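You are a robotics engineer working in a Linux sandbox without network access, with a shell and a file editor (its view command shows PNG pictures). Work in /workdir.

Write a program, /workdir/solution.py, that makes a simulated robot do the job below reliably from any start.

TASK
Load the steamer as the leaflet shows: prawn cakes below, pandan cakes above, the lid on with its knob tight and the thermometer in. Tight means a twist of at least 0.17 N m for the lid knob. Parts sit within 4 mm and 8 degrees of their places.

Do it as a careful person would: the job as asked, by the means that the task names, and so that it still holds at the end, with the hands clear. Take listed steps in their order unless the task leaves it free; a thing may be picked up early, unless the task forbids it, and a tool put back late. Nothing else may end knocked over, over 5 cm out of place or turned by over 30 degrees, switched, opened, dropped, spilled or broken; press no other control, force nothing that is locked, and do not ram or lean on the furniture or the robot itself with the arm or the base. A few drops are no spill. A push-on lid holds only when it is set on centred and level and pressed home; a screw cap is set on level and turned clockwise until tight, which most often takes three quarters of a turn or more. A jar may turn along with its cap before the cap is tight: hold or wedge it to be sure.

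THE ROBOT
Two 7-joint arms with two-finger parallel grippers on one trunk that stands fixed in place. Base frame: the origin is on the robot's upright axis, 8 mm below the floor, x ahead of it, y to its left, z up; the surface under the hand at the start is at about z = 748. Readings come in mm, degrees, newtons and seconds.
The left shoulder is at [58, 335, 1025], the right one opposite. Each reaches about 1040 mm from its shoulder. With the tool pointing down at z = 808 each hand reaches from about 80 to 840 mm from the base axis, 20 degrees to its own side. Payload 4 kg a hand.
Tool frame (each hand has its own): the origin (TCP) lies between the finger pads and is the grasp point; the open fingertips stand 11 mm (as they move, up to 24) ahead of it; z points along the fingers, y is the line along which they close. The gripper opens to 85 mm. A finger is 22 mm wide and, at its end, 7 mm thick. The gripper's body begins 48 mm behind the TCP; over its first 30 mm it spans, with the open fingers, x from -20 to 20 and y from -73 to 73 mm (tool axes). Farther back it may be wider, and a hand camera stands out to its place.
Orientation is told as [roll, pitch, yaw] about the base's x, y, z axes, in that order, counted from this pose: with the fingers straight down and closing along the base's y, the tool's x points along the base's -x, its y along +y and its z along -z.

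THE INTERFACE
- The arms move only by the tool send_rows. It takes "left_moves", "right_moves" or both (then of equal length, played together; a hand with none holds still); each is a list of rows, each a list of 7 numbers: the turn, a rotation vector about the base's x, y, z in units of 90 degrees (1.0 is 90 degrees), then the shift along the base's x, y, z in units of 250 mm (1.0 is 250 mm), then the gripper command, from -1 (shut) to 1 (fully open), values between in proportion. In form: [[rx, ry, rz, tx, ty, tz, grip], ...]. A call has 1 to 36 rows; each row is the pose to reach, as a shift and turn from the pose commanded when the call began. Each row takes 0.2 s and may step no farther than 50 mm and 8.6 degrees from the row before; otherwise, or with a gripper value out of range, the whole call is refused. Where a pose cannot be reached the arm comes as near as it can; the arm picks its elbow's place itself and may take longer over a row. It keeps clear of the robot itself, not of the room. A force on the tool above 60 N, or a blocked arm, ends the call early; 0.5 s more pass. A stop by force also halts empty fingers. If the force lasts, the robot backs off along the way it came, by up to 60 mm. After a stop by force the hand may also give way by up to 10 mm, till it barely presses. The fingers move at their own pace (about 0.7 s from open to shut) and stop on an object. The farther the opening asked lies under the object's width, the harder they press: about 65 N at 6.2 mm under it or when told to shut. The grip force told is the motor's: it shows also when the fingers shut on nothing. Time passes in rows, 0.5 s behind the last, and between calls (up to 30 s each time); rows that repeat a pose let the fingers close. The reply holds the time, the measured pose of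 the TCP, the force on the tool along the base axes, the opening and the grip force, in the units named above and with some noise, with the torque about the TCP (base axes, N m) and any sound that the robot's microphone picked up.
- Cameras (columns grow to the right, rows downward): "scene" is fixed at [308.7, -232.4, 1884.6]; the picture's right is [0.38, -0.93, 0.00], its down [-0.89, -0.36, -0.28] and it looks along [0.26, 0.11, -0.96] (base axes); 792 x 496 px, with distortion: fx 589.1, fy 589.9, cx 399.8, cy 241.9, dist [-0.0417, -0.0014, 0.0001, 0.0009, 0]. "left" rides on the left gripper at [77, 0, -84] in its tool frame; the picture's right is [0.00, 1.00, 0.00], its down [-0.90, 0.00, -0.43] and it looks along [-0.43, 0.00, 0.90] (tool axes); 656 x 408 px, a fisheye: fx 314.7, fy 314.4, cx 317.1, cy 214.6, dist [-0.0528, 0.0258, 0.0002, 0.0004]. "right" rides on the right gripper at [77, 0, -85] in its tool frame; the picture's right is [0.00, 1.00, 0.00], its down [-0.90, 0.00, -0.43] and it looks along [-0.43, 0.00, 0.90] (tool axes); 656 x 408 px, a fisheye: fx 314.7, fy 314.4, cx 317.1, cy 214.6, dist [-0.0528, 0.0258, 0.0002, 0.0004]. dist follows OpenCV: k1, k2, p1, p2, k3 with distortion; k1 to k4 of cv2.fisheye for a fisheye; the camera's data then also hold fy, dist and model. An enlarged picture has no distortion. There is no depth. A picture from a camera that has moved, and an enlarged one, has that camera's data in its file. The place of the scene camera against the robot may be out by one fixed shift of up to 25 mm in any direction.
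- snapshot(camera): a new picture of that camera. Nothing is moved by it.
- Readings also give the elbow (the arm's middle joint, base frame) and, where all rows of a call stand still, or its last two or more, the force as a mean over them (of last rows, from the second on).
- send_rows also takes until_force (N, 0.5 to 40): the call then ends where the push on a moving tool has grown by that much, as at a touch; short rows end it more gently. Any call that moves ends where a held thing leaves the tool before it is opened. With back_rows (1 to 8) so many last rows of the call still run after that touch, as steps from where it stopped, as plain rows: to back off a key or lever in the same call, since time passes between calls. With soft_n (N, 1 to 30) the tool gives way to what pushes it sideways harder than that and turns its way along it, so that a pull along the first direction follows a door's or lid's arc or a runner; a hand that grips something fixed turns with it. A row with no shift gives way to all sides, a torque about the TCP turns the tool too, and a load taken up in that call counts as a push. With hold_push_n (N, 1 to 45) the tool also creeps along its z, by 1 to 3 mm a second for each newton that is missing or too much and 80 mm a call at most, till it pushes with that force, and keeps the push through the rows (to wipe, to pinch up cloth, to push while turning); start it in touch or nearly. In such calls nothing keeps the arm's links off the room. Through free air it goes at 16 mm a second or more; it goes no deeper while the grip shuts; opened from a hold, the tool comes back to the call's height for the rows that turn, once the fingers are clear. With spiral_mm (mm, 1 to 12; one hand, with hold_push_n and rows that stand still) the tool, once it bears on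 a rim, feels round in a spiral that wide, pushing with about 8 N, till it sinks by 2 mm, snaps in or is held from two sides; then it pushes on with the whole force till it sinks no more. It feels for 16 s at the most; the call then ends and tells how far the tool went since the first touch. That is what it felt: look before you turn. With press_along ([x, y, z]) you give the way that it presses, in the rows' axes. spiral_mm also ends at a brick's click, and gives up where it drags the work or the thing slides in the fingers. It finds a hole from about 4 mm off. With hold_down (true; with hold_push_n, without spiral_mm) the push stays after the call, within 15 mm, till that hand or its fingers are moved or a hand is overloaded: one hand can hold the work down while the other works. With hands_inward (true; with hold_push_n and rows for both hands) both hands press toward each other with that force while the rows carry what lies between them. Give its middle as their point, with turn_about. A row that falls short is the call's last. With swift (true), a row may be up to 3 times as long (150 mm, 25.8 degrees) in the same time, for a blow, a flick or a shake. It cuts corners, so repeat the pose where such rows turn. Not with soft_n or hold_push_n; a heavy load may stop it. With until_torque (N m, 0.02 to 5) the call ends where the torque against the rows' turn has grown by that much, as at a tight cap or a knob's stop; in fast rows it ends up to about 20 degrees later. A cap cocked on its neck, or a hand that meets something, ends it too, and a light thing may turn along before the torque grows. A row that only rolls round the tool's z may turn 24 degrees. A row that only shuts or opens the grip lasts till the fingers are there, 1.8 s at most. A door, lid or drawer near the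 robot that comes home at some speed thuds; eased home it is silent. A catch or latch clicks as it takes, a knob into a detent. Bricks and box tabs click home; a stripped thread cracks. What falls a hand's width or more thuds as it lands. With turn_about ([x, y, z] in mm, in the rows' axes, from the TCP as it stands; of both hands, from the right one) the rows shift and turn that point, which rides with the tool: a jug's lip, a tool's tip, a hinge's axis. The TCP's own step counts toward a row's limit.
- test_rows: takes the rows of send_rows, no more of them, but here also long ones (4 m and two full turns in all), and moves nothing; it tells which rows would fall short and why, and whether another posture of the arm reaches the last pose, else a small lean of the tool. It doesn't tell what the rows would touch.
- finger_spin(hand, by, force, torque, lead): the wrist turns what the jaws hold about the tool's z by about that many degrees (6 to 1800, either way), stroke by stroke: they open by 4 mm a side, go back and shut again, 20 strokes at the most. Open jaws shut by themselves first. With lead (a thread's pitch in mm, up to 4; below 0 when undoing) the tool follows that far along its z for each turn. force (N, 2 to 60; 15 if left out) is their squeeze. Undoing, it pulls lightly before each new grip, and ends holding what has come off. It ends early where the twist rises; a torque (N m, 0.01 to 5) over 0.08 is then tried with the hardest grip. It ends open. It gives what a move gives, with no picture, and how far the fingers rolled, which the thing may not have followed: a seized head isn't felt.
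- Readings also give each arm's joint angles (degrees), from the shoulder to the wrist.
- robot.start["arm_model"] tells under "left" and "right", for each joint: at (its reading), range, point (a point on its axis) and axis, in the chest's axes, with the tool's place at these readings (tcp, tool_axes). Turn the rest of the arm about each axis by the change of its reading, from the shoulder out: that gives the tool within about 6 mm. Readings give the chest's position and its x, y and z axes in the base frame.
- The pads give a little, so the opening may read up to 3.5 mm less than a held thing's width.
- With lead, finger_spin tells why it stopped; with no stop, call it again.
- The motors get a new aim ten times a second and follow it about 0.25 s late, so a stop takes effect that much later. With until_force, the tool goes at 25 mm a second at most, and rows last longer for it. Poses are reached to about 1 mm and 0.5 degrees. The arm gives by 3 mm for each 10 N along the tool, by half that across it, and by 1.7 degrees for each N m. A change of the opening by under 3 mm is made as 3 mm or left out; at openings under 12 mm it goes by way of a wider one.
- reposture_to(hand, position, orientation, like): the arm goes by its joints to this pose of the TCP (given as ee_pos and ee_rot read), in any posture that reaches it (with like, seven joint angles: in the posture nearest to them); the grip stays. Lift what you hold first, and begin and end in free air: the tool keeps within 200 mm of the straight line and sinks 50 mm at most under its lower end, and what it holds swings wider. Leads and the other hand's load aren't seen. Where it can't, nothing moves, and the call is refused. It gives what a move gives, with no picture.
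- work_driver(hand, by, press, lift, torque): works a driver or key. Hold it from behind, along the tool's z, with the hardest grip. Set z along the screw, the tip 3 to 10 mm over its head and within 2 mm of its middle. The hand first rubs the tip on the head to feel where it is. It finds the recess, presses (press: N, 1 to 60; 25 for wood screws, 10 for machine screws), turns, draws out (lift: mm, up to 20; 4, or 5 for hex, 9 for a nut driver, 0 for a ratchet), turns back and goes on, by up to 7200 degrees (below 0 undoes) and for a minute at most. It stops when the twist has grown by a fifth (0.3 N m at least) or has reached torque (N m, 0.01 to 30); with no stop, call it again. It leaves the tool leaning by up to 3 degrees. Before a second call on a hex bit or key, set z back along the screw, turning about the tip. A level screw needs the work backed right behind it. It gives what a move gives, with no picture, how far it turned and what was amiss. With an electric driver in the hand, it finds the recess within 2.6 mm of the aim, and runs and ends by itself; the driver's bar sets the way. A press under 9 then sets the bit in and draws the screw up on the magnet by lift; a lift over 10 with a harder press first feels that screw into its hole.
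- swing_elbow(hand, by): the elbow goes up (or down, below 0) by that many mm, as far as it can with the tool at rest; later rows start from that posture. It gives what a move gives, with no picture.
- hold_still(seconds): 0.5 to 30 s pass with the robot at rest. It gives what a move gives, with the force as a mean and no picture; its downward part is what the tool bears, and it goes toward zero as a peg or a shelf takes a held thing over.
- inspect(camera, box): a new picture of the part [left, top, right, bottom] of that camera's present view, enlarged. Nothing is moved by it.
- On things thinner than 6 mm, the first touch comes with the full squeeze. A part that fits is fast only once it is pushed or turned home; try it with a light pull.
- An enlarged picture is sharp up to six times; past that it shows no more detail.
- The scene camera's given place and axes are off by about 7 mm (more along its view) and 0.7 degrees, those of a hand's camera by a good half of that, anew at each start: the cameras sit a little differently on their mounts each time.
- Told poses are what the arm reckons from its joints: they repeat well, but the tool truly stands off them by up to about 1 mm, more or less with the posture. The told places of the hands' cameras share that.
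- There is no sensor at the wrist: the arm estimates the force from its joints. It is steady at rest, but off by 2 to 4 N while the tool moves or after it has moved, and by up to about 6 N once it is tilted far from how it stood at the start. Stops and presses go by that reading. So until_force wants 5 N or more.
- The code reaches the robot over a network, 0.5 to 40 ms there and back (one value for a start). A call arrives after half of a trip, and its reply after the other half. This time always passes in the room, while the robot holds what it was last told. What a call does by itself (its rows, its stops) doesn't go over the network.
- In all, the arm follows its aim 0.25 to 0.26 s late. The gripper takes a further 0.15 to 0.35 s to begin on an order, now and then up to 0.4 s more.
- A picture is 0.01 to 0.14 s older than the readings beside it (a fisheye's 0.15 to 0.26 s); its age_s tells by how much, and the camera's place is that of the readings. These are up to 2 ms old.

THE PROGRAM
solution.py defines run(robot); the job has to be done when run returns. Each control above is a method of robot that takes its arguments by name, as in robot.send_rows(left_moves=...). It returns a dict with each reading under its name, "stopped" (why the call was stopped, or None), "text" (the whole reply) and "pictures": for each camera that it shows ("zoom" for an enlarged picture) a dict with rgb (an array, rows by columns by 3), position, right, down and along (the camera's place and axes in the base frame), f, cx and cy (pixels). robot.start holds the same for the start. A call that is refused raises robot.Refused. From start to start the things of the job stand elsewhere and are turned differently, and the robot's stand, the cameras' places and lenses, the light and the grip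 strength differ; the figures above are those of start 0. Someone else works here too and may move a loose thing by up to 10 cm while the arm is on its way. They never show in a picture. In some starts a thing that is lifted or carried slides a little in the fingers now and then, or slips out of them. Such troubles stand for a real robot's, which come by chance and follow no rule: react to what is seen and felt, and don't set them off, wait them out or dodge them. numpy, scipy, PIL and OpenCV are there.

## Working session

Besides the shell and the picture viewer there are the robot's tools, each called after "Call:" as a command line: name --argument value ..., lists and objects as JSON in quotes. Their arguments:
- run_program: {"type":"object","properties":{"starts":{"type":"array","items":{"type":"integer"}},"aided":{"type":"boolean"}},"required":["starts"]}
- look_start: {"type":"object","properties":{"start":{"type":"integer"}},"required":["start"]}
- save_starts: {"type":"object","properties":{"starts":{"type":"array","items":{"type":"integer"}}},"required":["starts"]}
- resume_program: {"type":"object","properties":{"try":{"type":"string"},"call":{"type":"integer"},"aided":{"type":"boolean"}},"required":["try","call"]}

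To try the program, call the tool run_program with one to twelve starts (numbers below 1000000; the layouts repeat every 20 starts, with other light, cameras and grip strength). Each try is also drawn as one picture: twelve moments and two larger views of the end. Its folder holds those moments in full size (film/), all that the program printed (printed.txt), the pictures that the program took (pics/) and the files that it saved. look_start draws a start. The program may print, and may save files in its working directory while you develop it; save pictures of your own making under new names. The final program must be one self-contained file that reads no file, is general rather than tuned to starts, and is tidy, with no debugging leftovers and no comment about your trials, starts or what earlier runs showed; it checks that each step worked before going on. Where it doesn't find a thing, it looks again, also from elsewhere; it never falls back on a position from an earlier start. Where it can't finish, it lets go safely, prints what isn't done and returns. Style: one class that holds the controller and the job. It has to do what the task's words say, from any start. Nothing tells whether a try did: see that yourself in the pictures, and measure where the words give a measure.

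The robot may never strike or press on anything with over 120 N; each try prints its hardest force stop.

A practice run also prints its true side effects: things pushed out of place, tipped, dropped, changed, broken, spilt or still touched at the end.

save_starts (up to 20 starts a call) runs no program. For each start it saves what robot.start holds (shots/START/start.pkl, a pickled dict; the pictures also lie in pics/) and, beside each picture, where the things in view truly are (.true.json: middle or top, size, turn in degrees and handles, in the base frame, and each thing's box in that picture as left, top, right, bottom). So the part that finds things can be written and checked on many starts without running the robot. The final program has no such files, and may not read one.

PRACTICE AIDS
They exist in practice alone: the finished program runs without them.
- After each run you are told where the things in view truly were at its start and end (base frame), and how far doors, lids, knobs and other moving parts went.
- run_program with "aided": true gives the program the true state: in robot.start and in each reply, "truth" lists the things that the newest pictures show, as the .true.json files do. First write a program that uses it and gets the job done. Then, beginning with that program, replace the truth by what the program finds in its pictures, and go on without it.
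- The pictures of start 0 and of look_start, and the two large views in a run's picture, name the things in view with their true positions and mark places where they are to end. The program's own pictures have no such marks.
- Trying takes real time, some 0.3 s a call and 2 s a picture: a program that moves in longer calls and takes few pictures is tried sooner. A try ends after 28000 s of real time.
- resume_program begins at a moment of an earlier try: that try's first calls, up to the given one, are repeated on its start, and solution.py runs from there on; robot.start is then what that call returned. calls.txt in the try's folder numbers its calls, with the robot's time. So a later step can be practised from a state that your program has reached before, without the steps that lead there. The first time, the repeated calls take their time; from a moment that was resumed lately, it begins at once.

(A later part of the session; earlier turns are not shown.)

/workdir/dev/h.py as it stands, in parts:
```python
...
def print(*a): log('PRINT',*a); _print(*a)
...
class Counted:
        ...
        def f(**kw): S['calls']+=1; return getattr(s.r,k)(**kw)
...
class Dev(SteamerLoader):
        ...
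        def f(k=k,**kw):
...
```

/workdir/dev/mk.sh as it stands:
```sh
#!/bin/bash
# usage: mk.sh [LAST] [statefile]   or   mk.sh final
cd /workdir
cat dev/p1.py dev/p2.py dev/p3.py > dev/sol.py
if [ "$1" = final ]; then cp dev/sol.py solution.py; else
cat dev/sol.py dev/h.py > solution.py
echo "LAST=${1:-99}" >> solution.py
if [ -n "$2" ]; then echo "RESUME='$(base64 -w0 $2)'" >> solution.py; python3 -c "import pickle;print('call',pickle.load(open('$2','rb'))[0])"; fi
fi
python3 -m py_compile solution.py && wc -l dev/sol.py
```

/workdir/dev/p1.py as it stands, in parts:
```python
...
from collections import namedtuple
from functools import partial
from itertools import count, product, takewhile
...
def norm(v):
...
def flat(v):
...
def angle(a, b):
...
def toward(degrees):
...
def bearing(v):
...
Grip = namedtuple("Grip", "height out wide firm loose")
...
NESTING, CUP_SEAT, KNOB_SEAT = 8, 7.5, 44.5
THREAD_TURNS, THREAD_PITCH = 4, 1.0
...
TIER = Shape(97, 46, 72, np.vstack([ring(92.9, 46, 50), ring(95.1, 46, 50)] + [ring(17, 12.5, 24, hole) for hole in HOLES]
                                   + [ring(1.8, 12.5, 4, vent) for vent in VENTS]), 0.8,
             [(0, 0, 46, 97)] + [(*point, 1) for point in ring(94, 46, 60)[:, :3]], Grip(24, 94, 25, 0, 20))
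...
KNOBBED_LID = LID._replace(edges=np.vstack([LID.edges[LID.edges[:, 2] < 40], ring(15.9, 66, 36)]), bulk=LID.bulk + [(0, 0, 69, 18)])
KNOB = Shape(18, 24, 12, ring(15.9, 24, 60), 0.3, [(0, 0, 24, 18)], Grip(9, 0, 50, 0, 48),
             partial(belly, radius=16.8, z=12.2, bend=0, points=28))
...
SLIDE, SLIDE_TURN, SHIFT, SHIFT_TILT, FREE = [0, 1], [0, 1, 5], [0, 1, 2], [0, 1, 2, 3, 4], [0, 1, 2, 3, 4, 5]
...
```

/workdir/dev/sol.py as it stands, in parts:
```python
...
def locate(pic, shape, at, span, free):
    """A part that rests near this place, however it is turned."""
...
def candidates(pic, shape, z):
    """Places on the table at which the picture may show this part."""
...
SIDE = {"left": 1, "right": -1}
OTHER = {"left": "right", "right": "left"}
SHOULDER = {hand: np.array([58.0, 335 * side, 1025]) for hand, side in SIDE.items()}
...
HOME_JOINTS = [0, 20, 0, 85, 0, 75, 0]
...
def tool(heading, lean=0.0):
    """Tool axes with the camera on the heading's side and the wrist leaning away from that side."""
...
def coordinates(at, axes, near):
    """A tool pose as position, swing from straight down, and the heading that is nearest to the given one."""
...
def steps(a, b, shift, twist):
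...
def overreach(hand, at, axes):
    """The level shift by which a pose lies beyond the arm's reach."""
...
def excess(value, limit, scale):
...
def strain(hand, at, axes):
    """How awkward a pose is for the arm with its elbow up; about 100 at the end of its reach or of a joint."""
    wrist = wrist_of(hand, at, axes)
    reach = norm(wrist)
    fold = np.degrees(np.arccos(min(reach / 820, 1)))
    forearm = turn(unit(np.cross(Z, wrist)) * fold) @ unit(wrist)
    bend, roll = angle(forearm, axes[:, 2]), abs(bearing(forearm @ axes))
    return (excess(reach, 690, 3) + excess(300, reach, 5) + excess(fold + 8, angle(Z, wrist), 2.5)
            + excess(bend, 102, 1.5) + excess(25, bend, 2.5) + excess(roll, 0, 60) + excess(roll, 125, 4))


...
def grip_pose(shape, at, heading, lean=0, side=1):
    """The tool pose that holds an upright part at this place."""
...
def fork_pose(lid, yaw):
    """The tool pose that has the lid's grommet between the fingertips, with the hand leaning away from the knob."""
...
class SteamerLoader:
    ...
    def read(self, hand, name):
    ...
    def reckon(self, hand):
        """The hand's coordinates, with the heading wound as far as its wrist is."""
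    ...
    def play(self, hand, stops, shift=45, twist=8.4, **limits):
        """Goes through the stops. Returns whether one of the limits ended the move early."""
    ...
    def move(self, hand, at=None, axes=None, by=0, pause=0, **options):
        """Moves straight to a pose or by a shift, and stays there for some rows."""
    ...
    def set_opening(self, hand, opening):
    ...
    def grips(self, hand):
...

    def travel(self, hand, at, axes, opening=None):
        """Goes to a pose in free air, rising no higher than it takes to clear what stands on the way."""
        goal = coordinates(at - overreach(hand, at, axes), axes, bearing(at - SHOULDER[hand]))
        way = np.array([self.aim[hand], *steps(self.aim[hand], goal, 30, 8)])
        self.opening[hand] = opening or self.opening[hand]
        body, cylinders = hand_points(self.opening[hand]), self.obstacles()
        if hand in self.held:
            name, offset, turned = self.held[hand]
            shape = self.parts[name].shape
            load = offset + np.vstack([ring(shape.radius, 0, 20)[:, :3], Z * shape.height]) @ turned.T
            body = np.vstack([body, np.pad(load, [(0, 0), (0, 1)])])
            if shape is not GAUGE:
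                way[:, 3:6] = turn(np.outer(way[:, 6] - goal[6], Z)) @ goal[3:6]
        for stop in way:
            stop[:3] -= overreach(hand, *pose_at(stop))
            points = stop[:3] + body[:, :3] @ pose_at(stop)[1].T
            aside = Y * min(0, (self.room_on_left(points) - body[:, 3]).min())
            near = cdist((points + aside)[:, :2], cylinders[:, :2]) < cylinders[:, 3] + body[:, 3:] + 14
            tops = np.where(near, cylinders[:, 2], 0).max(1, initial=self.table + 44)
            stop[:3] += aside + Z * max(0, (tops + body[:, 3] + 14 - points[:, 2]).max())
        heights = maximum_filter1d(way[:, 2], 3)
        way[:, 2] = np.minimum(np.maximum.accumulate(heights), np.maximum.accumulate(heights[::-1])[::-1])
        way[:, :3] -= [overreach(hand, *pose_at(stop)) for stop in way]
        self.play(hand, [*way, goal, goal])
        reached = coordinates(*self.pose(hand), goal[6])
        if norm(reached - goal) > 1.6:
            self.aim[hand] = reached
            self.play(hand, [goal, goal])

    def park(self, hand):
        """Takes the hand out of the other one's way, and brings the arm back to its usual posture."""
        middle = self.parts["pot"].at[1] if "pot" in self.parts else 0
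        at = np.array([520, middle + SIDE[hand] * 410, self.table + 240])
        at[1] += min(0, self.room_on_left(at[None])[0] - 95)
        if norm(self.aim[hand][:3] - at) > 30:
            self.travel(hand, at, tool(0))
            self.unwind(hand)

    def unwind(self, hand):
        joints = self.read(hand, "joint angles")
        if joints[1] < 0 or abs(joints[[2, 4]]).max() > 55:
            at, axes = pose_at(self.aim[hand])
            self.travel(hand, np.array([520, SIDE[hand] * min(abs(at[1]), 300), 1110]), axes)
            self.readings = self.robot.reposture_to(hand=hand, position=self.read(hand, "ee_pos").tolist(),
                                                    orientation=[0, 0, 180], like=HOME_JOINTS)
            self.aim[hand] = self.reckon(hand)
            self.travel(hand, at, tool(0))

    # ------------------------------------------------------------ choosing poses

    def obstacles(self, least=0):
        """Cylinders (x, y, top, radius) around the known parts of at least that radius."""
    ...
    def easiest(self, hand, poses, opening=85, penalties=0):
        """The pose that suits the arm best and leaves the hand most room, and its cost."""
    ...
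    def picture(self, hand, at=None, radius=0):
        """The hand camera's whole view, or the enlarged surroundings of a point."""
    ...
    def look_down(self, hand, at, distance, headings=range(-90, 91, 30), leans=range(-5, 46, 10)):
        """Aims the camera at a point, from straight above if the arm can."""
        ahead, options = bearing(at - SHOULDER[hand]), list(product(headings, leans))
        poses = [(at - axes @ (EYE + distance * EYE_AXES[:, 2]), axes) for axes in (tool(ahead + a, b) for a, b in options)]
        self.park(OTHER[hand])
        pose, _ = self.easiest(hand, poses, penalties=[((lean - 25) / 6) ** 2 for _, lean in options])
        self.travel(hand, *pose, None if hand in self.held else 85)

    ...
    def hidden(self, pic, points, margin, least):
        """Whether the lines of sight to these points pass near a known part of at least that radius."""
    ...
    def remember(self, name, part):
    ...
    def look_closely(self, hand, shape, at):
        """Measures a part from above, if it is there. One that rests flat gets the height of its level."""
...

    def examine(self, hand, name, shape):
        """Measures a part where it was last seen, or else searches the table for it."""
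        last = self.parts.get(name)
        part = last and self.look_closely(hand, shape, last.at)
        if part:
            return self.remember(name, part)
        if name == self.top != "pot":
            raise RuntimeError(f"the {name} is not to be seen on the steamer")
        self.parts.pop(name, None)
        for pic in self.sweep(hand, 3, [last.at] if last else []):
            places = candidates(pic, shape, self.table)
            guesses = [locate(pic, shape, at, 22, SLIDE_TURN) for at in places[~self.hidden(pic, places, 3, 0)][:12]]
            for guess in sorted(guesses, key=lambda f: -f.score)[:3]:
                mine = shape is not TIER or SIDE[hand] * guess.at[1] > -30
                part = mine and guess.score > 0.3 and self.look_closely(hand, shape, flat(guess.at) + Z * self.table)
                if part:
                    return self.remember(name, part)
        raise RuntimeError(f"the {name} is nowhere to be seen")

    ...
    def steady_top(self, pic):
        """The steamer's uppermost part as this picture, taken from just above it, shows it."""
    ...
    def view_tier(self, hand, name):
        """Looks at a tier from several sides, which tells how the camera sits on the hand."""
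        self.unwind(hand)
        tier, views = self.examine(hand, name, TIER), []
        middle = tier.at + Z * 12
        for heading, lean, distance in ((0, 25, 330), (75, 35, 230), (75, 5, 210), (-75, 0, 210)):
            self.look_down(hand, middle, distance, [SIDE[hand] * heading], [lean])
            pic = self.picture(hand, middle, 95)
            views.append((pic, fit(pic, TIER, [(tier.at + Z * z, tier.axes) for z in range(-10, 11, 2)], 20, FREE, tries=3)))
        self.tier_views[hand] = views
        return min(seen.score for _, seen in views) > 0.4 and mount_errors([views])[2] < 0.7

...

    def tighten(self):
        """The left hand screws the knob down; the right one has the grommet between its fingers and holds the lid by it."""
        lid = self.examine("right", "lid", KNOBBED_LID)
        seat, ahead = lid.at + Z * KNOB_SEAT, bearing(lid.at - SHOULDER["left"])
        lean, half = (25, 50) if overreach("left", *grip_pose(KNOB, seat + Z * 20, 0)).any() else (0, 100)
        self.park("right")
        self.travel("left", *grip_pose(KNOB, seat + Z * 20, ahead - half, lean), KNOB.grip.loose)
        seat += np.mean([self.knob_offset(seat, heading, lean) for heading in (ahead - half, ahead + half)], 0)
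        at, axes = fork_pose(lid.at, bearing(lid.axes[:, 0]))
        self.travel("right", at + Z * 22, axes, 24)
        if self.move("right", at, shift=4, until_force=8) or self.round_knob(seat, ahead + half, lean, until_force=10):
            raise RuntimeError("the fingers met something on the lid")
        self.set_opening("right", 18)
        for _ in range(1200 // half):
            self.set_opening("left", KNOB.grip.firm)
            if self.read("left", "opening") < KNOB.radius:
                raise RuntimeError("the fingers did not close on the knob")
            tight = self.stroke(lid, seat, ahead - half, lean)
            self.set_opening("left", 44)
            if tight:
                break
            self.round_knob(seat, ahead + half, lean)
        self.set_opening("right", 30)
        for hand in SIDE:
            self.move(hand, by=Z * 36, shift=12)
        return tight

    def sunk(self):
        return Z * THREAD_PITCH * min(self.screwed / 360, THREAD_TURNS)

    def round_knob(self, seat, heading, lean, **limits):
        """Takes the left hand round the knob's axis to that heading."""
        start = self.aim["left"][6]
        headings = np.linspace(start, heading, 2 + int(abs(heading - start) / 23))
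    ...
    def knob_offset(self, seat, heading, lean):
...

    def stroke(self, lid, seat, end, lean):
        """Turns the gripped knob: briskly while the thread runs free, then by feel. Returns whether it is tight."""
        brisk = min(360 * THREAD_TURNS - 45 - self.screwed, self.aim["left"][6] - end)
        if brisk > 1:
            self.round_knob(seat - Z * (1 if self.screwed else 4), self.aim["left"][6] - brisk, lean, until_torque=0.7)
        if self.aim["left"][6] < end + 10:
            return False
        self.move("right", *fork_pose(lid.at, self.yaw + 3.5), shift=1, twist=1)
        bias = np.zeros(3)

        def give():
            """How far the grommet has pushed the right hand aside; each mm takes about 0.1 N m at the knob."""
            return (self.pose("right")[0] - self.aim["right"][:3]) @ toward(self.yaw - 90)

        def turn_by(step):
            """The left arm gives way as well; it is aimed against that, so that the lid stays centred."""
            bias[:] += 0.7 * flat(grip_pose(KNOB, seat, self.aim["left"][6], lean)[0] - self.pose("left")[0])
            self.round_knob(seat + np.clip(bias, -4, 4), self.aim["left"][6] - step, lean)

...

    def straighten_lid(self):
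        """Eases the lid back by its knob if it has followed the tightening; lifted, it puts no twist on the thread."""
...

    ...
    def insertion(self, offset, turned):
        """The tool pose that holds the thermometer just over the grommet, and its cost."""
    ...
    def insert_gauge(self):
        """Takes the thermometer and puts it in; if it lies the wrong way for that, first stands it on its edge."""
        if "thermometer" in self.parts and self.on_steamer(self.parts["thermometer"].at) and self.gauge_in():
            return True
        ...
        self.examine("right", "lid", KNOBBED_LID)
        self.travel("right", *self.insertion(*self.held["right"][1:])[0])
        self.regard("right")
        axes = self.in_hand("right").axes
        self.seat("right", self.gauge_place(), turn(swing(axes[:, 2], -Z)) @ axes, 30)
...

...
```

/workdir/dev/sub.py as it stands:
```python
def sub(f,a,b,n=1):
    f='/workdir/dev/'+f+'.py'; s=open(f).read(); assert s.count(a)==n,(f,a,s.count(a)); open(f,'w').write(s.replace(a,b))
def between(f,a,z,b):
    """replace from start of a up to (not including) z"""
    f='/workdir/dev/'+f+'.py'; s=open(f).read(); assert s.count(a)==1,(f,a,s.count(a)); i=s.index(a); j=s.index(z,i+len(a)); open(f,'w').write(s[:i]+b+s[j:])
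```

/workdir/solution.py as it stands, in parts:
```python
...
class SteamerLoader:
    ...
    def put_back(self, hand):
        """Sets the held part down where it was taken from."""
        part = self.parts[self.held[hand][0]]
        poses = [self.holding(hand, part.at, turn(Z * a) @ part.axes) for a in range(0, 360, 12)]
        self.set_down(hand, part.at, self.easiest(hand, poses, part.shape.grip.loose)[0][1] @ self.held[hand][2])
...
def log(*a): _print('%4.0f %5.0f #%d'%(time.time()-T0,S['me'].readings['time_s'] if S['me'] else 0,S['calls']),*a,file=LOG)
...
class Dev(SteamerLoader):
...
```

```bash
cd /workdir/dev; cat > ed.py <<'E'
from sub import *
sub('p1','Grip(9, 0, 50, 0, 48)','Grip(9, 0, 50, 30, 48)')
between('p3','    def tighten(self):','    def sunk(self):','''    def tighten(self):
        """The left hand screws the knob down, while the right one keeps the lid from turning by its grommet.

        Once the thread has taken, the lid hangs just clear of the tier, so that it does not drag that along.
        """
        lid = self.examine("right", "lid", KNOBBED_LID)
        seat, ahead = lid.at + Z * KNOB_SEAT, bearing(lid.at - SHOULDER["left"])
        short = norm(overreach("left", *grip_pose(KNOB, seat, 0)))
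        lean, half = (short / 3.2, 50) if short > 11 else (0, 100)
        self.park("right")
        self.travel("left", *grip_pose(KNOB, seat + Z * 20, ahead - half, lean), KNOB.grip.loose)
        seat += np.mean([self.knob_offset(seat, heading, lean) for heading in (ahead - half, ahead + half)], 0)
        at, axes = fork_pose(lid.at, bearing(lid.axes[:, 0]))
        self.travel("right", at + Z * 22, axes, 24)
        if self.move("right", at, shift=4, until_force=8) or self.round_knob(seat, ahead + half, lean, until_force=10):
            raise RuntimeError("the fingers met something on the lid")
        self.set_opening("right", 18)
        for lift in [-3] + [3] * (1200 // half):
            self.set_opening("left", KNOB.grip.firm)
            if not self.grips("left"):
                raise RuntimeError("the fingers did not close on the knob")
            tight = self.stroke(seat + Z * lift, ahead - half, lean)
            self.round_knob(seat, self.aim["left"][6], lean)
            self.set_opening("left", 44)
            if tight:
                break
            self.round_knob(seat, ahead + half, lean)
        self.set_opening("right", 30)
        for hand in SIDE:
            self.move(hand, by=Z * 20, shift=10)
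        return tight

''')
between('p3','    def stroke(self, lid, seat, end, lean):','    def straighten_lid','''    def stroke(self, seat, end, lean):
        """Turns the gripped knob: briskly while the thread runs free, then by feel. Returns whether it is tight.

        The twist shows in how far the grommet pushes the right hand aside, about 1 mm for 0.1 N m.
        The left arm gives way as well, and is aimed against that so that the lid stays centred.
        """
        self.round_knob(seat, self.aim["left"][6], lean)
        brisk, bias = min(360 * THREAD_TURNS - 40 - self.screwed, self.aim["left"][6] - end), 0
        if brisk > 1:
            self.round_knob(seat, self.aim["left"][6] - brisk, lean, until_torque=0.7)
        while (heading := self.aim["left"][6]) > end + 1:
            give = (self.pose("right")[0] - self.aim["right"][:3]) @ toward(self.yaw - 90)
            if give > 2.7:
                self.round_knob(seat, heading + give, lean)
                return True
            bias += 0.7 * flat(grip_pose(KNOB, seat, heading, lean)[0] - self.pose("left")[0])
            self.round_knob(seat + np.clip(bias, -4, 4), heading - min(4, 3.9 - give), lean)
        return False

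''')
# travel and unwinding
sub('p3','''    def travel(self, hand, at, axes, opening=None):
        """Goes to a pose in free air, rising no higher than it takes to clear what stands on the way."""
        goal = coordinates(at - overreach(hand, at, axes), axes, bearing(at - SHOULDER[hand]))
        way = np.array([self.aim[hand], *steps(self.aim[hand], goal, 30, 8)])
        self.opening[hand] = opening or self.opening[hand]
''','''    def route(self, hand, goal):
        """Stops on the way to the goal that rise no higher than it takes to clear what stands there."""
        way = np.array([self.aim[hand], *steps(self.aim[hand], goal, 30, 8)])
''')
between('p3','''        self.play(hand, [*way, goal, goal])''','    def park','''        return [*way, goal]

    def travel(self, hand, at, axes, opening=None):
        """Goes to a pose in free air."""
        self.opening[hand] = opening or self.opening[hand]
        goal = coordinates(at - overreach(hand, at, axes), axes, bearing(at - SHOULDER[hand]))
        self.play(hand, self.route(hand, goal) + [goal])
        reached = coordinates(*self.pose(hand), goal[6])
        if norm(reached - goal) > 1.6:
            self.aim[hand] = reached
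            self.play(hand, [goal, goal])
        if norm(coordinates(*self.pose(hand), goal[6]) - goal) > 10:
            raise RuntimeError(f"the {hand} arm does not get to its pose")

''')
between('p3','    def unwind(self, hand):','    # -----','''    def unwind(self, hand):
        """Brings a wound-up arm back to its usual posture. A wrist that has flipped over is straightened for that."""
        joints = self.read(hand, "joint angles")
        if joints[[1, 5]].min() < 0 or abs(joints[[2, 4]]).max() > 55:
            lean, at = 45 * (joints[5] < 0), self.aim[hand][:3]
            high = np.array([520 + 3 * lean, SIDE[hand] * np.clip(SIDE[hand] * at[1], 220, 300), 1110])
            with suppress(self.robot.Refused):
                self.play(hand, self.route(hand, coordinates(high, tool(0, lean), 0)))
                self.readings = self.robot.reposture_to(hand=hand, position=high.tolist(),
                                                        orientation=[0, int(lean), 180], like=HOME_JOINTS)
            self.aim[hand] = self.reckon(hand)

''')
sub('p3','''            self.travel(hand, at, tool(0))
            self.unwind(hand)
''','''            self.unwind(hand)
            self.travel(hand, at, tool(0))
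''')
sub('p3','''"""Takes the hand out of the other one's way, and brings the arm back to its usual posture."""''','''"""Takes the hand out of the other one's way."""''')
sub('p1','from functools','from contextlib import suppress\nfrom functools')
sub('p2','''    bend, roll = angle(forearm, axes[:, 2]), abs(bearing(forearm @ axes))
''','''    bend, roll = angle(forearm, axes[:, 2]), abs(bearing(forearm @ axes))
    twist = angle(np.cross(Z, wrist), np.cross(forearm, axes[:, 2]))
''')
sub('p2','''excess(roll, 0, 60) + excess(roll, 125, 4))''','''excess(twist, 80, 6)
            + excess(roll, 0, 60) + excess(roll, 125, 4))''')
sub('p3','''            guesses = [locate(pic, shape, at, 22, SLIDE_TURN) for at in places[~self.hidden(pic, places, 3, 0)][:12]]
            for guess in sorted(guesses, key=lambda f: -f.score)[:3]:
                mine = shape is not TIER or SIDE[hand] * guess.at[1] > -30
                part = mine and guess.score > 0.3 and self.look_closely(hand, shape, flat(guess.at) + Z * self.table)
                if part:
                    return self.remember(name, part)
''','''            guesses = [locate(pic, shape, at, 22, SLIDE_TURN) for at in places[~self.hidden(pic, places, 3, 0)][:12]]
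XX''')
between('p3','''            places = candidates(pic, shape, self.table)''','''        raise RuntimeError(f"the {name} is nowhere''','''            for at in self.likely_places(hand, pic, shape):
                if part := self.look_closely(hand, shape, at):
                    return self.remember(name, part)
''')
sub('p3','''    def examine(self, hand, name, shape):''','''    def likely_places(self, hand, pic, shape):
        """Where in the job's part of the table the hand's present view seems to show such a part, the likeliest first."""
        def best(guesses, least):
            return [flat(f.at) + Z * self.table for f in sorted(guesses, key=lambda f: -f.score)[:4] if f.score > least]

        places = candidates(pic, shape, self.table)
        mine = SIDE[hand] * places[:, 1] > -30 if shape is TIER else abs(places[:, 1] - self.middle()) < 720
        places = places[mine & ~self.hidden(pic, places, 3, 0)][:12]
        places = best([locate(pic, shape, at, 22, SLIDE_TURN) for at in places], 0.3)
        if shape.radius > 50:
            return places
        return best([locate(self.picture(hand, at + Z * 15, 55), shape, at, 25, SLIDE_TURN) for at in places], 0.5)

    def examine(self, hand, name, shape):''')
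sub('p3','''        middle = self.parts["pot"].at[1] if "pot" in self.parts else 0
        at = np.array([520, middle + SIDE''','''        at = np.array([520, self.middle() + SIDE''')
sub('p3','''    def park(self, hand):''','''    def middle(self):
        return self.parts["pot"].at[1] if "pot" in self.parts else 0

    def park(self, hand):''')
sub('p3','''        self.park(OTHER[hand])
        pose, _ = self.easiest(''','''        self.park(OTHER[hand])
        self.unwind(hand)
        pose, _ = self.easiest(''')
sub('p3','''        self.travel(hand, *pose, None if hand in self.held else 85)''','''        self.travel(hand, *pose, 85)''')
sub('p3','''        self.unwind(hand)
        tier, views''','''        tier, views''')
sub('p3','''        if "thermometer" in self.parts and self.on_steamer''','''        self.examine("right", "lid", KNOBBED_LID)
        if "thermometer" in self.parts and self.on_steamer''')
sub('p3','''        self.examine("right", "lid", KNOBBED_LID)
        self.travel("right", *self.insertion(*self.held["right"][1:])[0])
''','''        self.travel("right", *self.insertion(*self.held["right"][1:])[0])
        self.steady_top(self.picture("right"))
''')
E
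python3 ed.py; ./mk.sh; python3 -c "
from vt import *
print(Rotation.from_matrix(tool(0,45)@tool(180).T).as_euler('xyz',degrees=True))"
```

```text
1237 dev/sol.py
[  0.  45. 180.]
```

```bash
cd /workdir/dev; cat > ed.py <<'E'
from sub import *
sub('p3','''        self.park(OTHER[hand])
        self.unwind(hand)
''','''        self.make_ready(hand)
''')
sub('p3','''        self.park(OTHER[hand])
''','''        self.make_ready(hand)
''')
sub('p3','''            self.aim[hand] = self.reckon(hand)

''','''            self.aim[hand] = self.reckon(hand)

    def make_ready(self, hand):
        self.park(OTHER[hand])
        self.unwind(hand)

''')
sub('p3','''        part = self.parts[self.held[hand][0]]
        poses =''','''        self.unwind(hand)
        part = self.parts[self.held[hand][0]]
        poses =''')
E
python3 ed.py; cat > x2.py <<'E'

Dev.fill=lambda s,f: True
_play=Dev.play
def play(s,h,stops,*a,**k):
    try: return _play(s,h,stops,*a,**k)
    finally:
        if S.get('step') in (9,10) and h=='left' and s.opening[h]==30:
            s.robot.snapshot(camera='right'); T=S['truth']
            T={(t['name'],round(t['centre'][2]/9)):t for t in T}.values()
            log('TRUTH',' | '.join('%d %d %d %d'%(*t['centre'],t['yaw']) for t in sorted(T,key=lambda t:t['centre'][2]) if t['name'] in('steamer pot','steamer tier','steamer lid','lid knob')),'S%.0f'%s.screwed,h[0],s.opening[h],sys._getframe(2).f_code.co_name)
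Dev.play=play
E
./mk.sh; cat x2.py >> ../solution.py; cat tr.py
```

```text
1241 dev/sol.py
import sys,re
for run in sys.argv[1:]:
    print('==',run); last=None; known={}; p0=None
    for l in open(f'/workdir/runs/{run}/log.txt'):
        if 'passed its limit' in l and 'PRINT' not in l and 'TRACE' not in l: print('   60N',re.sub(' +',' ',l[11:150]))
        if 'TRUTH' in l:
            a,b=l.split('TRUTH')[1].split(' S'); R=[list(map(int,x.split())) for x in a.split('|')]
            p0=p0 or R[0]
            for r in R:
                for k,z in((0,0),(1,53),(2,91),(3,132)):
                    if abs(r[2]-p0[2]-z)<9: known[k]=(r[0]-p0[0],r[1]-p0[1],r[2]-p0[2]-z,(r[3]-p0[3]+18)%36-18)
            cur=dict(known)
            if not last or any(k not in last or max(abs(u-v) for u,v in zip(cur[k],last[k]))>1 for k in cur):
                print(l.split()[2],' | '.join('%d %d %d %d°'%v for k,v in sorted(cur.items())),'S'+b.strip()); last=cur
```

Call:
run_program --starts '[0,1,3,4,7,9,11,14]' --aided true

```text
start 0: the program ran to its end; ended at 523 s after 359 calls; force stops 0; side effects: none; picture: runs/025_start0/film.png
truly, at the start (base frame, mm): steamer pot middle [639.0, -21.0, 786.0], turned -94.0 degrees; steamer tier middle [719.0, 184.0, 771.0], turned -94.0 degrees; prawn rice cake middle [496.0, 289.0, 761.0], turned -134.0 degrees; prawn rice cake middle [708.0, 337.0, 761.0], turned -176.0 degrees; prawn rice cake middle [522.0, 420.0, 761.0], turned -156.0 degrees; prawn rice cake middle [577.0, 265.0, 761.0], turned -107.0 degrees; prawn rice cake middle [611.0, 401.0, 761.0], turned 155.0 degrees; steamer tier middle [696.0, -263.0, 771.0], turned -105.0 degrees; pandan rice cake middle [461.0, 48.0, 761.0], turned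 47.0 degrees; pandan rice cake middle [538.0, 166.0, 761.0], turned -63.0 degrees; pandan rice cake middle [459.0, 141.0, 761.0], turned 2.0 degrees; pandan rice cake middle [453.0, -232.0, 761.0], turned -107.0 degrees; pandan rice cake middle [536.0, -274.0, 761.0], turned 101.0 degrees; steamer lid middle [522.0, -504.0, 774.0], turned 101.0 degrees; thermometer middle [791.0, -480.0, 769.0], turned -79.0 degrees; lid knob middle [748.0, -431.0, 760.0], turned 15.0 degrees
truly, at the end (base frame, mm): steamer pot middle [640.0, -21.0, 786.0], turned -94.0 degrees; steamer tier middle [640.0, -20.0, 839.0], turned -94.0 degrees; prawn rice cake middle [496.0, 289.0, 761.0], turned -134.0 degrees; prawn rice cake middle [708.0, 337.0, 761.0], turned -176.0 degrees; prawn rice cake middle [522.0, 420.0, 761.0], turned -156.0 degrees; prawn rice cake middle [577.0, 265.0, 761.0], turned -107.0 degrees; prawn rice cake middle [611.0, 401.0, 761.0], turned 155.0 degrees; steamer tier middle [642.0, -20.0, 877.0], turned -94.0 degrees; pandan rice cake middle [461.0, 48.0, 761.0], turned 47.0 degrees; pandan rice cake middle [538.0, 166.0, 761.0], turned -63.0 degrees; pandan rice cake middle [459.0, 141.0, 761.0], turned 2.0 degrees; pandan rice cake middle [453.0, -232.0, 761.0], turned -107.0 degrees; pandan rice cake middle [536.0, -274.0, 761.0], turned 101.0 degrees; steamer lid middle [640.0, -20.0, 918.0], turned -94.0 degrees; thermometer middle [636.0, -77.0, 918.0], turned 129.0 degrees; lid knob middle [640.0, -20.0, 944.0], turned 98.0 degrees
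Setback: the lid is not to be seen on the steamer
Setback: the lid is not to be seen on the steamer
Setback: the lid is not to be seen on the steamer
Setback: the lid is not to be seen on the steamer
Not done: the thermometer

start 1: the program ran to its end; ended at 572 s after 381 calls; force stops 0; side effects: none; picture: runs/025_start1/film.png
truly, at the start (base frame, mm): steamer pot middle [549.0, -92.0, 773.0], turned -89.0 degrees; steamer tier middle [674.0, 254.0, 758.0], turned 50.0 degrees; prawn rice cake middle [484.0, 353.0, 748.0], turned -116.0 degrees; prawn rice cake middle [392.0, 282.0, 748.0], turned -96.0 degrees; prawn rice cake middle [490.0, 262.0, 748.0], turned 2.0 degrees; prawn rice cake middle [392.0, 137.0, 748.0], turned -18.0 degrees; prawn rice cake middle [437.0, 47.0, 748.0], turned -89.0 degrees; steamer tier middle [625.0, -300.0, 758.0], turned -90.0 degrees; pandan rice cake middle [606.0, 52.0, 748.0], turned 8.0 degrees; pandan rice cake middle [491.0, 129.0, 748.0], turned 152.0 degrees; pandan rice cake middle [399.0, 402.0, 748.0], turned -51.0 degrees; pandan rice cake middle [463.0, -315.0, 748.0], turned 131.0 degrees; pandan rice cake middle [375.0, -288.0, 748.0], turned 145.0 degrees; steamer lid middle [468.0, -559.0, 761.0], turned 179.0 degrees; thermometer middle [652.0, -676.0, 756.0], turned 143.0 degrees; lid knob middle [741.0, -448.0, 747.0], turned -52.0 degrees
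truly, at the end (base frame, mm): steamer pot middle [549.0, -92.0, 773.0], turned -89.0 degrees; steamer tier middle [548.0, -92.0, 826.0], turned -18.0 degrees; prawn rice cake middle [484.0, 353.0, 748.0], turned -116.0 degrees; prawn rice cake middle [392.0, 282.0, 748.0], turned -96.0 degrees; prawn rice cake middle [490.0, 262.0, 748.0], turned 2.0 degrees; prawn rice cake middle [392.0, 137.0, 748.0], turned -18.0 degrees; prawn rice cake middle [437.0, 47.0, 748.0], turned -89.0 degrees; steamer tier middle [548.0, -91.0, 864.0], turned -91.0 degrees; pandan rice cake middle [606.0, 52.0, 748.0], turned 8.0 degrees; pandan rice cake middle [491.0, 129.0, 748.0], turned 152.0 degrees; pandan rice cake middle [399.0, 402.0, 748.0], turned -51.0 degrees; pandan rice cake middle [463.0, -315.0, 748.0], turned 131.0 degrees; pandan rice cake middle [375.0, -288.0, 748.0], turned 145.0 degrees; steamer lid middle [548.0, -90.0, 905.0], turned -93.0 degrees; thermometer middle [546.0, -146.0, 905.0], turned -44.0 degrees; lid knob middle [548.0, -90.0, 931.0], turned -19.0 degrees
Setback: the lid is not to be seen on the steamer
Setback: the lid is not to be seen on the steamer
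Setback: the lid is not to be seen on the steamer
Setback: the lid is not to be seen on the steamer
Not done: the thermometer

start 3: the program ran to its end; ended at 575 s after 381 calls; force stops 0; side effects: none; picture: runs/025_start3/film.png
truly, at the start (base frame, mm): steamer pot middle [469.0, -3.0, 775.0], turned -87.0 degrees; steamer tier middle [538.0, 226.0, 760.0], turned -90.0 degrees; prawn rice cake middle [514.0, 403.0, 750.0], turned 6.0 degrees; prawn rice cake middle [380.0, 198.0, 750.0], turned 169.0 degrees; prawn rice cake middle [376.0, 477.0, 750.0], turned -29.0 degrees; prawn rice cake middle [341.0, 374.0, 750.0], turned 132.0 degrees; prawn rice cake middle [589.0, 377.0, 750.0], turned 4.0 degrees; steamer tier middle [538.0, -240.0, 760.0], turned -92.0 degrees; pandan rice cake middle [432.0, 383.0, 750.0], turned 56.0 degrees; pandan rice cake middle [291.0, 151.0, 750.0], turned 0.0 degrees; pandan rice cake middle [357.0, 279.0, 750.0], turned -161.0 degrees; pandan rice cake middle [336.0, -176.0, 750.0], turned 165.0 degrees; pandan rice cake middle [389.0, -251.0, 750.0], turned 0.0 degrees; steamer lid middle [380.0, -391.0, 763.0], turned -92.0 degrees; thermometer middle [365.0, -572.0, 758.0], turned 39.0 degrees; lid knob middle [713.0, -335.0, 749.0], turned -74.0 degrees
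truly, at the end (base frame, mm): steamer pot middle [469.0, -3.0, 775.0], turned -87.0 degrees; steamer tier middle [469.0, -2.0, 828.0], turned -88.0 degrees; prawn rice cake middle [514.0, 403.0, 750.0], turned 6.0 degrees; prawn rice cake middle [380.0, 198.0, 750.0], turned 169.0 degrees; prawn rice cake middle [376.0, 477.0, 750.0], turned -29.0 degrees; prawn rice cake middle [341.0, 374.0, 750.0], turned 132.0 degrees; prawn rice cake middle [589.0, 377.0, 750.0], turned 4.0 degrees; steamer tier middle [471.0, -2.0, 866.0], turned -88.0 degrees; pandan rice cake middle [432.0, 383.0, 750.0], turned 56.0 degrees; pandan rice cake middle [291.0, 151.0, 750.0], turned 0.0 degrees; pandan rice cake middle [357.0, 279.0, 750.0], turned -161.0 degrees; pandan rice cake middle [336.0, -176.0, 750.0], turned 165.0 degrees; pandan rice cake middle [389.0, -251.0, 750.0], turned 0.0 degrees; steamer lid middle [470.0, -3.0, 907.0], turned -87.0 degrees; thermometer middle [473.0, -60.0, 907.0], turned 141.0 degrees; lid knob middle [470.0, -3.0, 933.0], turned 21.0 degrees
Setback: the lid is not to be seen on the steamer
Setback: the lid is not to be seen on the steamer
Setback: the lid is not to be seen on the steamer
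Setback: the lid is not to be seen on the steamer
Not done: the thermometer

start 4: the program ran to its end; ended at 516 s after 368 calls; force stops 0; side effects: none; picture: runs/025_start4/film.png
truly, at the start (base frame, mm): steamer pot middle [565.0, -29.0, 774.0], turned -85.0 degrees; steamer tier middle [619.0, 203.0, 759.0], turned -89.0 degrees; prawn rice cake middle [545.0, 348.0, 749.0], turned 143.0 degrees; prawn rice cake middle [389.0, 277.0, 749.0], turned 83.0 degrees; prawn rice cake middle [431.0, 384.0, 749.0], turned 76.0 degrees; prawn rice cake middle [462.0, 304.0, 749.0], turned -83.0 degrees; prawn rice cake middle [662.0, 376.0, 749.0], turned 111.0 degrees; steamer tier middle [626.0, -254.0, 759.0], turned -87.0 degrees; pandan rice cake middle [392.0, 143.0, 749.0], turned -56.0 degrees; pandan rice cake middle [379.0, 11.0, 749.0], turned 103.0 degrees; pandan rice cake middle [460.0, 223.0, 749.0], turned -88.0 degrees; pandan rice cake middle [384.0, -138.0, 749.0], turned 106.0 degrees; pandan rice cake middle [405.0, -233.0, 749.0], turned -103.0 degrees; steamer lid middle [485.0, -501.0, 762.0], turned 176.0 degrees; thermometer middle [496.0, -205.0, 757.0], turned -65.0 degrees; lid knob middle [643.0, -396.0, 748.0], turned -69.0 degrees
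truly, at the end (base frame, mm): steamer pot middle [565.0, -29.0, 774.0], turned -85.0 degrees; steamer tier middle [566.0, -29.0, 827.0], turned -84.0 degrees; prawn rice cake middle [545.0, 348.0, 749.0], turned 143.0 degrees; prawn rice cake middle [389.0, 277.0, 749.0], turned 83.0 degrees; prawn rice cake middle [431.0, 384.0, 749.0], turned 76.0 degrees; prawn rice cake middle [462.0, 304.0, 749.0], turned -83.0 degrees; prawn rice cake middle [662.0, 376.0, 749.0], turned 111.0 degrees; steamer tier middle [567.0, -29.0, 865.0], turned -87.0 degrees; pandan rice cake middle [392.0, 143.0, 749.0], turned -56.0 degrees; pandan rice cake middle [379.0, 11.0, 749.0], turned 103.0 degrees; pandan rice cake middle [460.0, 223.0, 749.0], turned -88.0 degrees; pandan rice cake middle [384.0, -138.0, 749.0], turned 106.0 degrees; pandan rice cake middle [405.0, -233.0, 749.0], turned -103.0 degrees; steamer lid middle [566.0, -29.0, 906.0], turned -85.0 degrees; thermometer middle [571.0, -86.0, 906.0], turned -87.0 degrees; lid knob middle [566.0, -29.0, 932.0], turned 38.0 degrees
Setback: the lid is not to be seen on the steamer
Setback: the lid is not to be seen on the steamer
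Setback: the lid is not to be seen on the steamer
Setback: the lid is not to be seen on the steamer
Not done: the thermometer

start 7: the program ran to its end; ended at 645 s after 421 calls; force stops 0; side effects: none; picture: runs/025_start7/film.png
truly, at the start (base frame, mm): steamer pot middle [551.0, -3.0, 782.0], turned -94.0 degrees; steamer tier middle [703.0, 250.0, 767.0], turned -104.0 degrees; prawn rice cake middle [451.0, 358.0, 757.0], turned -83.0 degrees; prawn rice cake middle [464.0, 465.0, 757.0], turned 136.0 degrees; prawn rice cake middle [548.0, 364.0, 757.0], turned -103.0 degrees; prawn rice cake middle [560.0, 436.0, 757.0], turned -107.0 degrees; prawn rice cake middle [768.0, 409.0, 757.0], turned 23.0 degrees; steamer tier middle [666.0, -235.0, 767.0], turned -96.0 degrees; pandan rice cake middle [440.0, 251.0, 757.0], turned -170.0 degrees; pandan rice cake middle [486.0, 147.0, 757.0], turned 63.0 degrees; pandan rice cake middle [519.0, 274.0, 757.0], turned 101.0 degrees; pandan rice cake middle [471.0, -148.0, 757.0], turned -152.0 degrees; pandan rice cake middle [495.0, -251.0, 757.0], turned -178.0 degrees; steamer lid middle [473.0, -402.0, 770.0], turned -97.0 degrees; thermometer middle [687.0, -421.0, 765.0], turned -177.0 degrees; lid knob middle [808.0, -356.0, 756.0], turned 64.0 degrees
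truly, at the end (base frame, mm): steamer pot middle [551.0, -3.0, 782.0], turned -94.0 degrees; steamer tier middle [550.0, -2.0, 835.0], turned -164.0 degrees; prawn rice cake middle [451.0, 358.0, 757.0], turned -83.0 degrees; prawn rice cake middle [464.0, 465.0, 757.0], turned 136.0 degrees; prawn rice cake middle [548.0, 364.0, 757.0], turned -103.0 degrees; prawn rice cake middle [560.0, 436.0, 757.0], turned -107.0 degrees; prawn rice cake middle [768.0, 409.0, 757.0], turned 23.0 degrees; steamer tier middle [552.0, -2.0, 873.0], turned -93.0 degrees; pandan rice cake middle [440.0, 251.0, 757.0], turned -170.0 degrees; pandan rice cake middle [486.0, 147.0, 757.0], turned 63.0 degrees; pandan rice cake middle [519.0, 274.0, 757.0], turned 101.0 degrees; pandan rice cake middle [471.0, -148.0, 757.0], turned -152.0 degrees; pandan rice cake middle [495.0, -251.0, 757.0], turned -178.0 degrees; steamer lid middle [551.0, -2.0, 914.0], turned -93.0 degrees; thermometer middle [549.0, -58.0, 914.0], turned -147.0 degrees; lid knob middle [551.0, -2.0, 940.0], turned 102.0 degrees
Setback: the lid is not where it was
Setback: the thermometer is not where it was
Setback: the thermometer is not where it was
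Setback: the thermometer is not where it was
Setback: the lid is not to be seen on the steamer
Not done: the thermometer

start 9: the program ran to its end; ended at 588 s after 399 calls; force stops 0; side effects: none; picture: runs/025_start9/film.png
truly, at the start (base frame, mm): steamer pot middle [606.0, -67.0, 777.0], turned -85.0 degrees; steamer tier middle [644.0, 190.0, 762.0], turned -85.0 degrees; prawn rice cake middle [456.0, 391.0, 752.0], turned -133.0 degrees; prawn rice cake middle [433.0, 246.0, 752.0], turned -37.0 degrees; prawn rice cake middle [384.0, 350.0, 752.0], turned -178.0 degrees; prawn rice cake middle [628.0, 433.0, 752.0], turned 94.0 degrees; prawn rice cake middle [536.0, 321.0, 752.0], turned 90.0 degrees; steamer tier middle [692.0, -309.0, 762.0], turned -86.0 degrees; pandan rice cake middle [447.0, 170.0, 752.0], turned -75.0 degrees; pandan rice cake middle [442.0, 93.0, 752.0], turned 105.0 degrees; pandan rice cake middle [645.0, 353.0, 752.0], turned 107.0 degrees; pandan rice cake middle [451.0, -305.0, 752.0], turned 89.0 degrees; pandan rice cake middle [547.0, -276.0, 752.0], turned -176.0 degrees; steamer lid middle [520.0, -466.0, 765.0], turned -84.0 degrees; thermometer middle [862.0, -385.0, 755.0], turned -23.0 degrees; lid knob middle [779.0, -549.0, 751.0], turned 17.0 degrees
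truly, at the end (base frame, mm): steamer pot middle [606.0, -67.0, 777.0], turned -85.0 degrees; steamer tier middle [606.0, -66.0, 830.0], turned -84.0 degrees; prawn rice cake middle [456.0, 391.0, 752.0], turned -133.0 degrees; prawn rice cake middle [433.0, 246.0, 752.0], turned -37.0 degrees; prawn rice cake middle [384.0, 350.0, 752.0], turned -178.0 degrees; prawn rice cake middle [628.0, 433.0, 752.0], turned 94.0 degrees; prawn rice cake middle [536.0, 321.0, 752.0], turned 90.0 degrees; steamer tier middle [608.0, -65.0, 868.0], turned -85.0 degrees; pandan rice cake middle [447.0, 170.0, 752.0], turned -75.0 degrees; pandan rice cake middle [442.0, 93.0, 752.0], turned 105.0 degrees; pandan rice cake middle [645.0, 353.0, 752.0], turned 107.0 degrees; pandan rice cake middle [451.0, -305.0, 752.0], turned 89.0 degrees; pandan rice cake middle [547.0, -276.0, 752.0], turned -176.0 degrees; steamer lid middle [608.0, -65.0, 909.0], turned -87.0 degrees; thermometer middle [611.0, -120.0, 909.0], turned 87.0 degrees; lid knob middle [608.0, -65.0, 935.0], turned 50.0 degrees
Setback: the upper tier slipped out of the right hand
Setback: the lid is not to be seen on the steamer
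Setback: the lid is not to be seen on the steamer
Setback: the lid is not to be seen on the steamer
Setback: the lid is not to be seen on the steamer
Not done: the thermometer

start 11: the program ran to its end; ended at 551 s after 399 calls; force stops 0; side effects: none; picture: runs/025_start11/film.png
truly, at the start (base frame, mm): steamer pot middle [498.0, 5.0, 780.0], turned -92.0 degrees; steamer tier middle [597.0, 260.0, 765.0], turned -93.0 degrees; prawn rice cake middle [446.0, 255.0, 755.0], turned -145.0 degrees; prawn rice cake middle [676.0, 423.0, 755.0], turned -2.0 degrees; prawn rice cake middle [424.0, 452.0, 755.0], turned -135.0 degrees; prawn rice cake middle [346.0, 196.0, 755.0], turned -95.0 degrees; prawn rice cake middle [328.0, 471.0, 755.0], turned -32.0 degrees; steamer tier middle [591.0, -220.0, 765.0], turned -85.0 degrees; pandan rice cake middle [400.0, 360.0, 755.0], turned 51.0 degrees; pandan rice cake middle [423.0, 166.0, 755.0], turned 124.0 degrees; pandan rice cake middle [542.0, 456.0, 755.0], turned -12.0 degrees; pandan rice cake middle [352.0, -154.0, 755.0], turned -96.0 degrees; pandan rice cake middle [410.0, -282.0, 755.0], turned -165.0 degrees; steamer lid middle [409.0, -453.0, 768.0], turned 10.0 degrees; thermometer middle [778.0, -275.0, 763.0], turned -53.0 degrees; lid knob middle [566.0, -490.0, 753.0], turned -61.0 degrees
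truly, at the end (base frame, mm): steamer pot middle [498.0, 5.0, 780.0], turned -92.0 degrees; steamer tier middle [497.0, 6.0, 833.0], turned -90.0 degrees; prawn rice cake middle [446.0, 255.0, 755.0], turned -145.0 degrees; prawn rice cake middle [676.0, 423.0, 755.0], turned -2.0 degrees; prawn rice cake middle [424.0, 452.0, 755.0], turned -135.0 degrees; prawn rice cake middle [346.0, 196.0, 755.0], turned -95.0 degrees; prawn rice cake middle [328.0, 471.0, 755.0], turned -32.0 degrees; steamer tier middle [497.0, 8.0, 871.0], turned -92.0 degrees; pandan rice cake middle [400.0, 360.0, 755.0], turned 51.0 degrees; pandan rice cake middle [423.0, 166.0, 755.0], turned 124.0 degrees; pandan rice cake middle [542.0, 456.0, 755.0], turned -12.0 degrees; pandan rice cake middle [352.0, -154.0, 755.0], turned -96.0 degrees; pandan rice cake middle [410.0, -282.0, 755.0], turned -165.0 degrees; steamer lid middle [495.0, 8.0, 912.0], turned -91.0 degrees; thermometer middle [495.0, -47.0, 912.0], turned -172.0 degrees; lid knob middle [495.0, 8.0, 937.0], turned -67.0 degrees
Setback: the lid is not to be seen on the steamer
Setback: the lid is not to be seen on the steamer
Setback: the lid is not to be seen on the steamer
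Setback: the lid is not to be seen on the steamer
Not done: the thermometer

start 14: the program ran to its end; ended at 592 s after 398 calls; force stops 0; side effects: none; picture: runs/025_start14/film.png
truly, at the start (base frame, mm): steamer pot middle [575.0, 102.0, 769.0], turned -84.0 degrees; steamer tier middle [619.0, 325.0, 754.0], turned 92.0 degrees; prawn rice cake middle [368.0, 564.0, 744.0], turned 77.0 degrees; prawn rice cake middle [373.0, 384.0, 744.0], turned -93.0 degrees; prawn rice cake middle [587.0, 483.0, 744.0], turned 110.0 degrees; prawn rice cake middle [455.0, 404.0, 744.0], turned -68.0 degrees; prawn rice cake middle [474.0, 524.0, 744.0], turned -81.0 degrees; steamer tier middle [645.0, -107.0, 754.0], turned -85.0 degrees; pandan rice cake middle [448.0, 257.0, 744.0], turned -81.0 degrees; pandan rice cake middle [358.0, 175.0, 744.0], turned 127.0 degrees; pandan rice cake middle [471.0, 332.0, 744.0], turned -85.0 degrees; pandan rice cake middle [453.0, -81.0, 744.0], turned -87.0 degrees; pandan rice cake middle [421.0, -175.0, 744.0], turned -4.0 degrees; steamer lid middle [506.0, -341.0, 757.0], turned 12.0 degrees; thermometer middle [503.0, -186.0, 741.0], turned 153.0 degrees; lid knob middle [801.0, -309.0, 743.0], turned 111.0 degrees
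truly, at the end (base frame, mm): steamer pot middle [574.0, 102.0, 769.0], turned -84.0 degrees; steamer tier middle [573.0, 103.0, 822.0], turned 60.0 degrees; prawn rice cake middle [368.0, 564.0, 744.0], turned 77.0 degrees; prawn rice cake middle [373.0, 384.0, 744.0], turned -93.0 degrees; prawn rice cake middle [587.0, 483.0, 744.0], turned 110.0 degrees; prawn rice cake middle [455.0, 404.0, 744.0], turned -68.0 degrees; prawn rice cake middle [474.0, 524.0, 744.0], turned -81.0 degrees; steamer tier middle [574.0, 103.0, 860.0], turned -85.0 degrees; pandan rice cake middle [448.0, 257.0, 744.0], turned -81.0 degrees; pandan rice cake middle [358.0, 175.0, 744.0], turned 127.0 degrees; pandan rice cake middle [471.0, 332.0, 744.0], turned -85.0 degrees; pandan rice cake middle [453.0, -81.0, 744.0], turned -87.0 degrees; pandan rice cake middle [421.0, -175.0, 744.0], turned -4.0 degrees; steamer lid middle [573.0, 104.0, 901.0], turned -86.0 degrees; thermometer middle [577.0, 47.0, 901.0], turned 135.0 degrees; lid knob middle [573.0, 104.0, 927.0], turned 145.0 degrees
Setback: the steamer is not where it was
Setback: the steamer is not where it was
Setback: the lid is not to be seen on the steamer
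Setback: the lid is not to be seen on the steamer
Setback: the lid is not to be seen on the steamer
Not done: the thermometer
```

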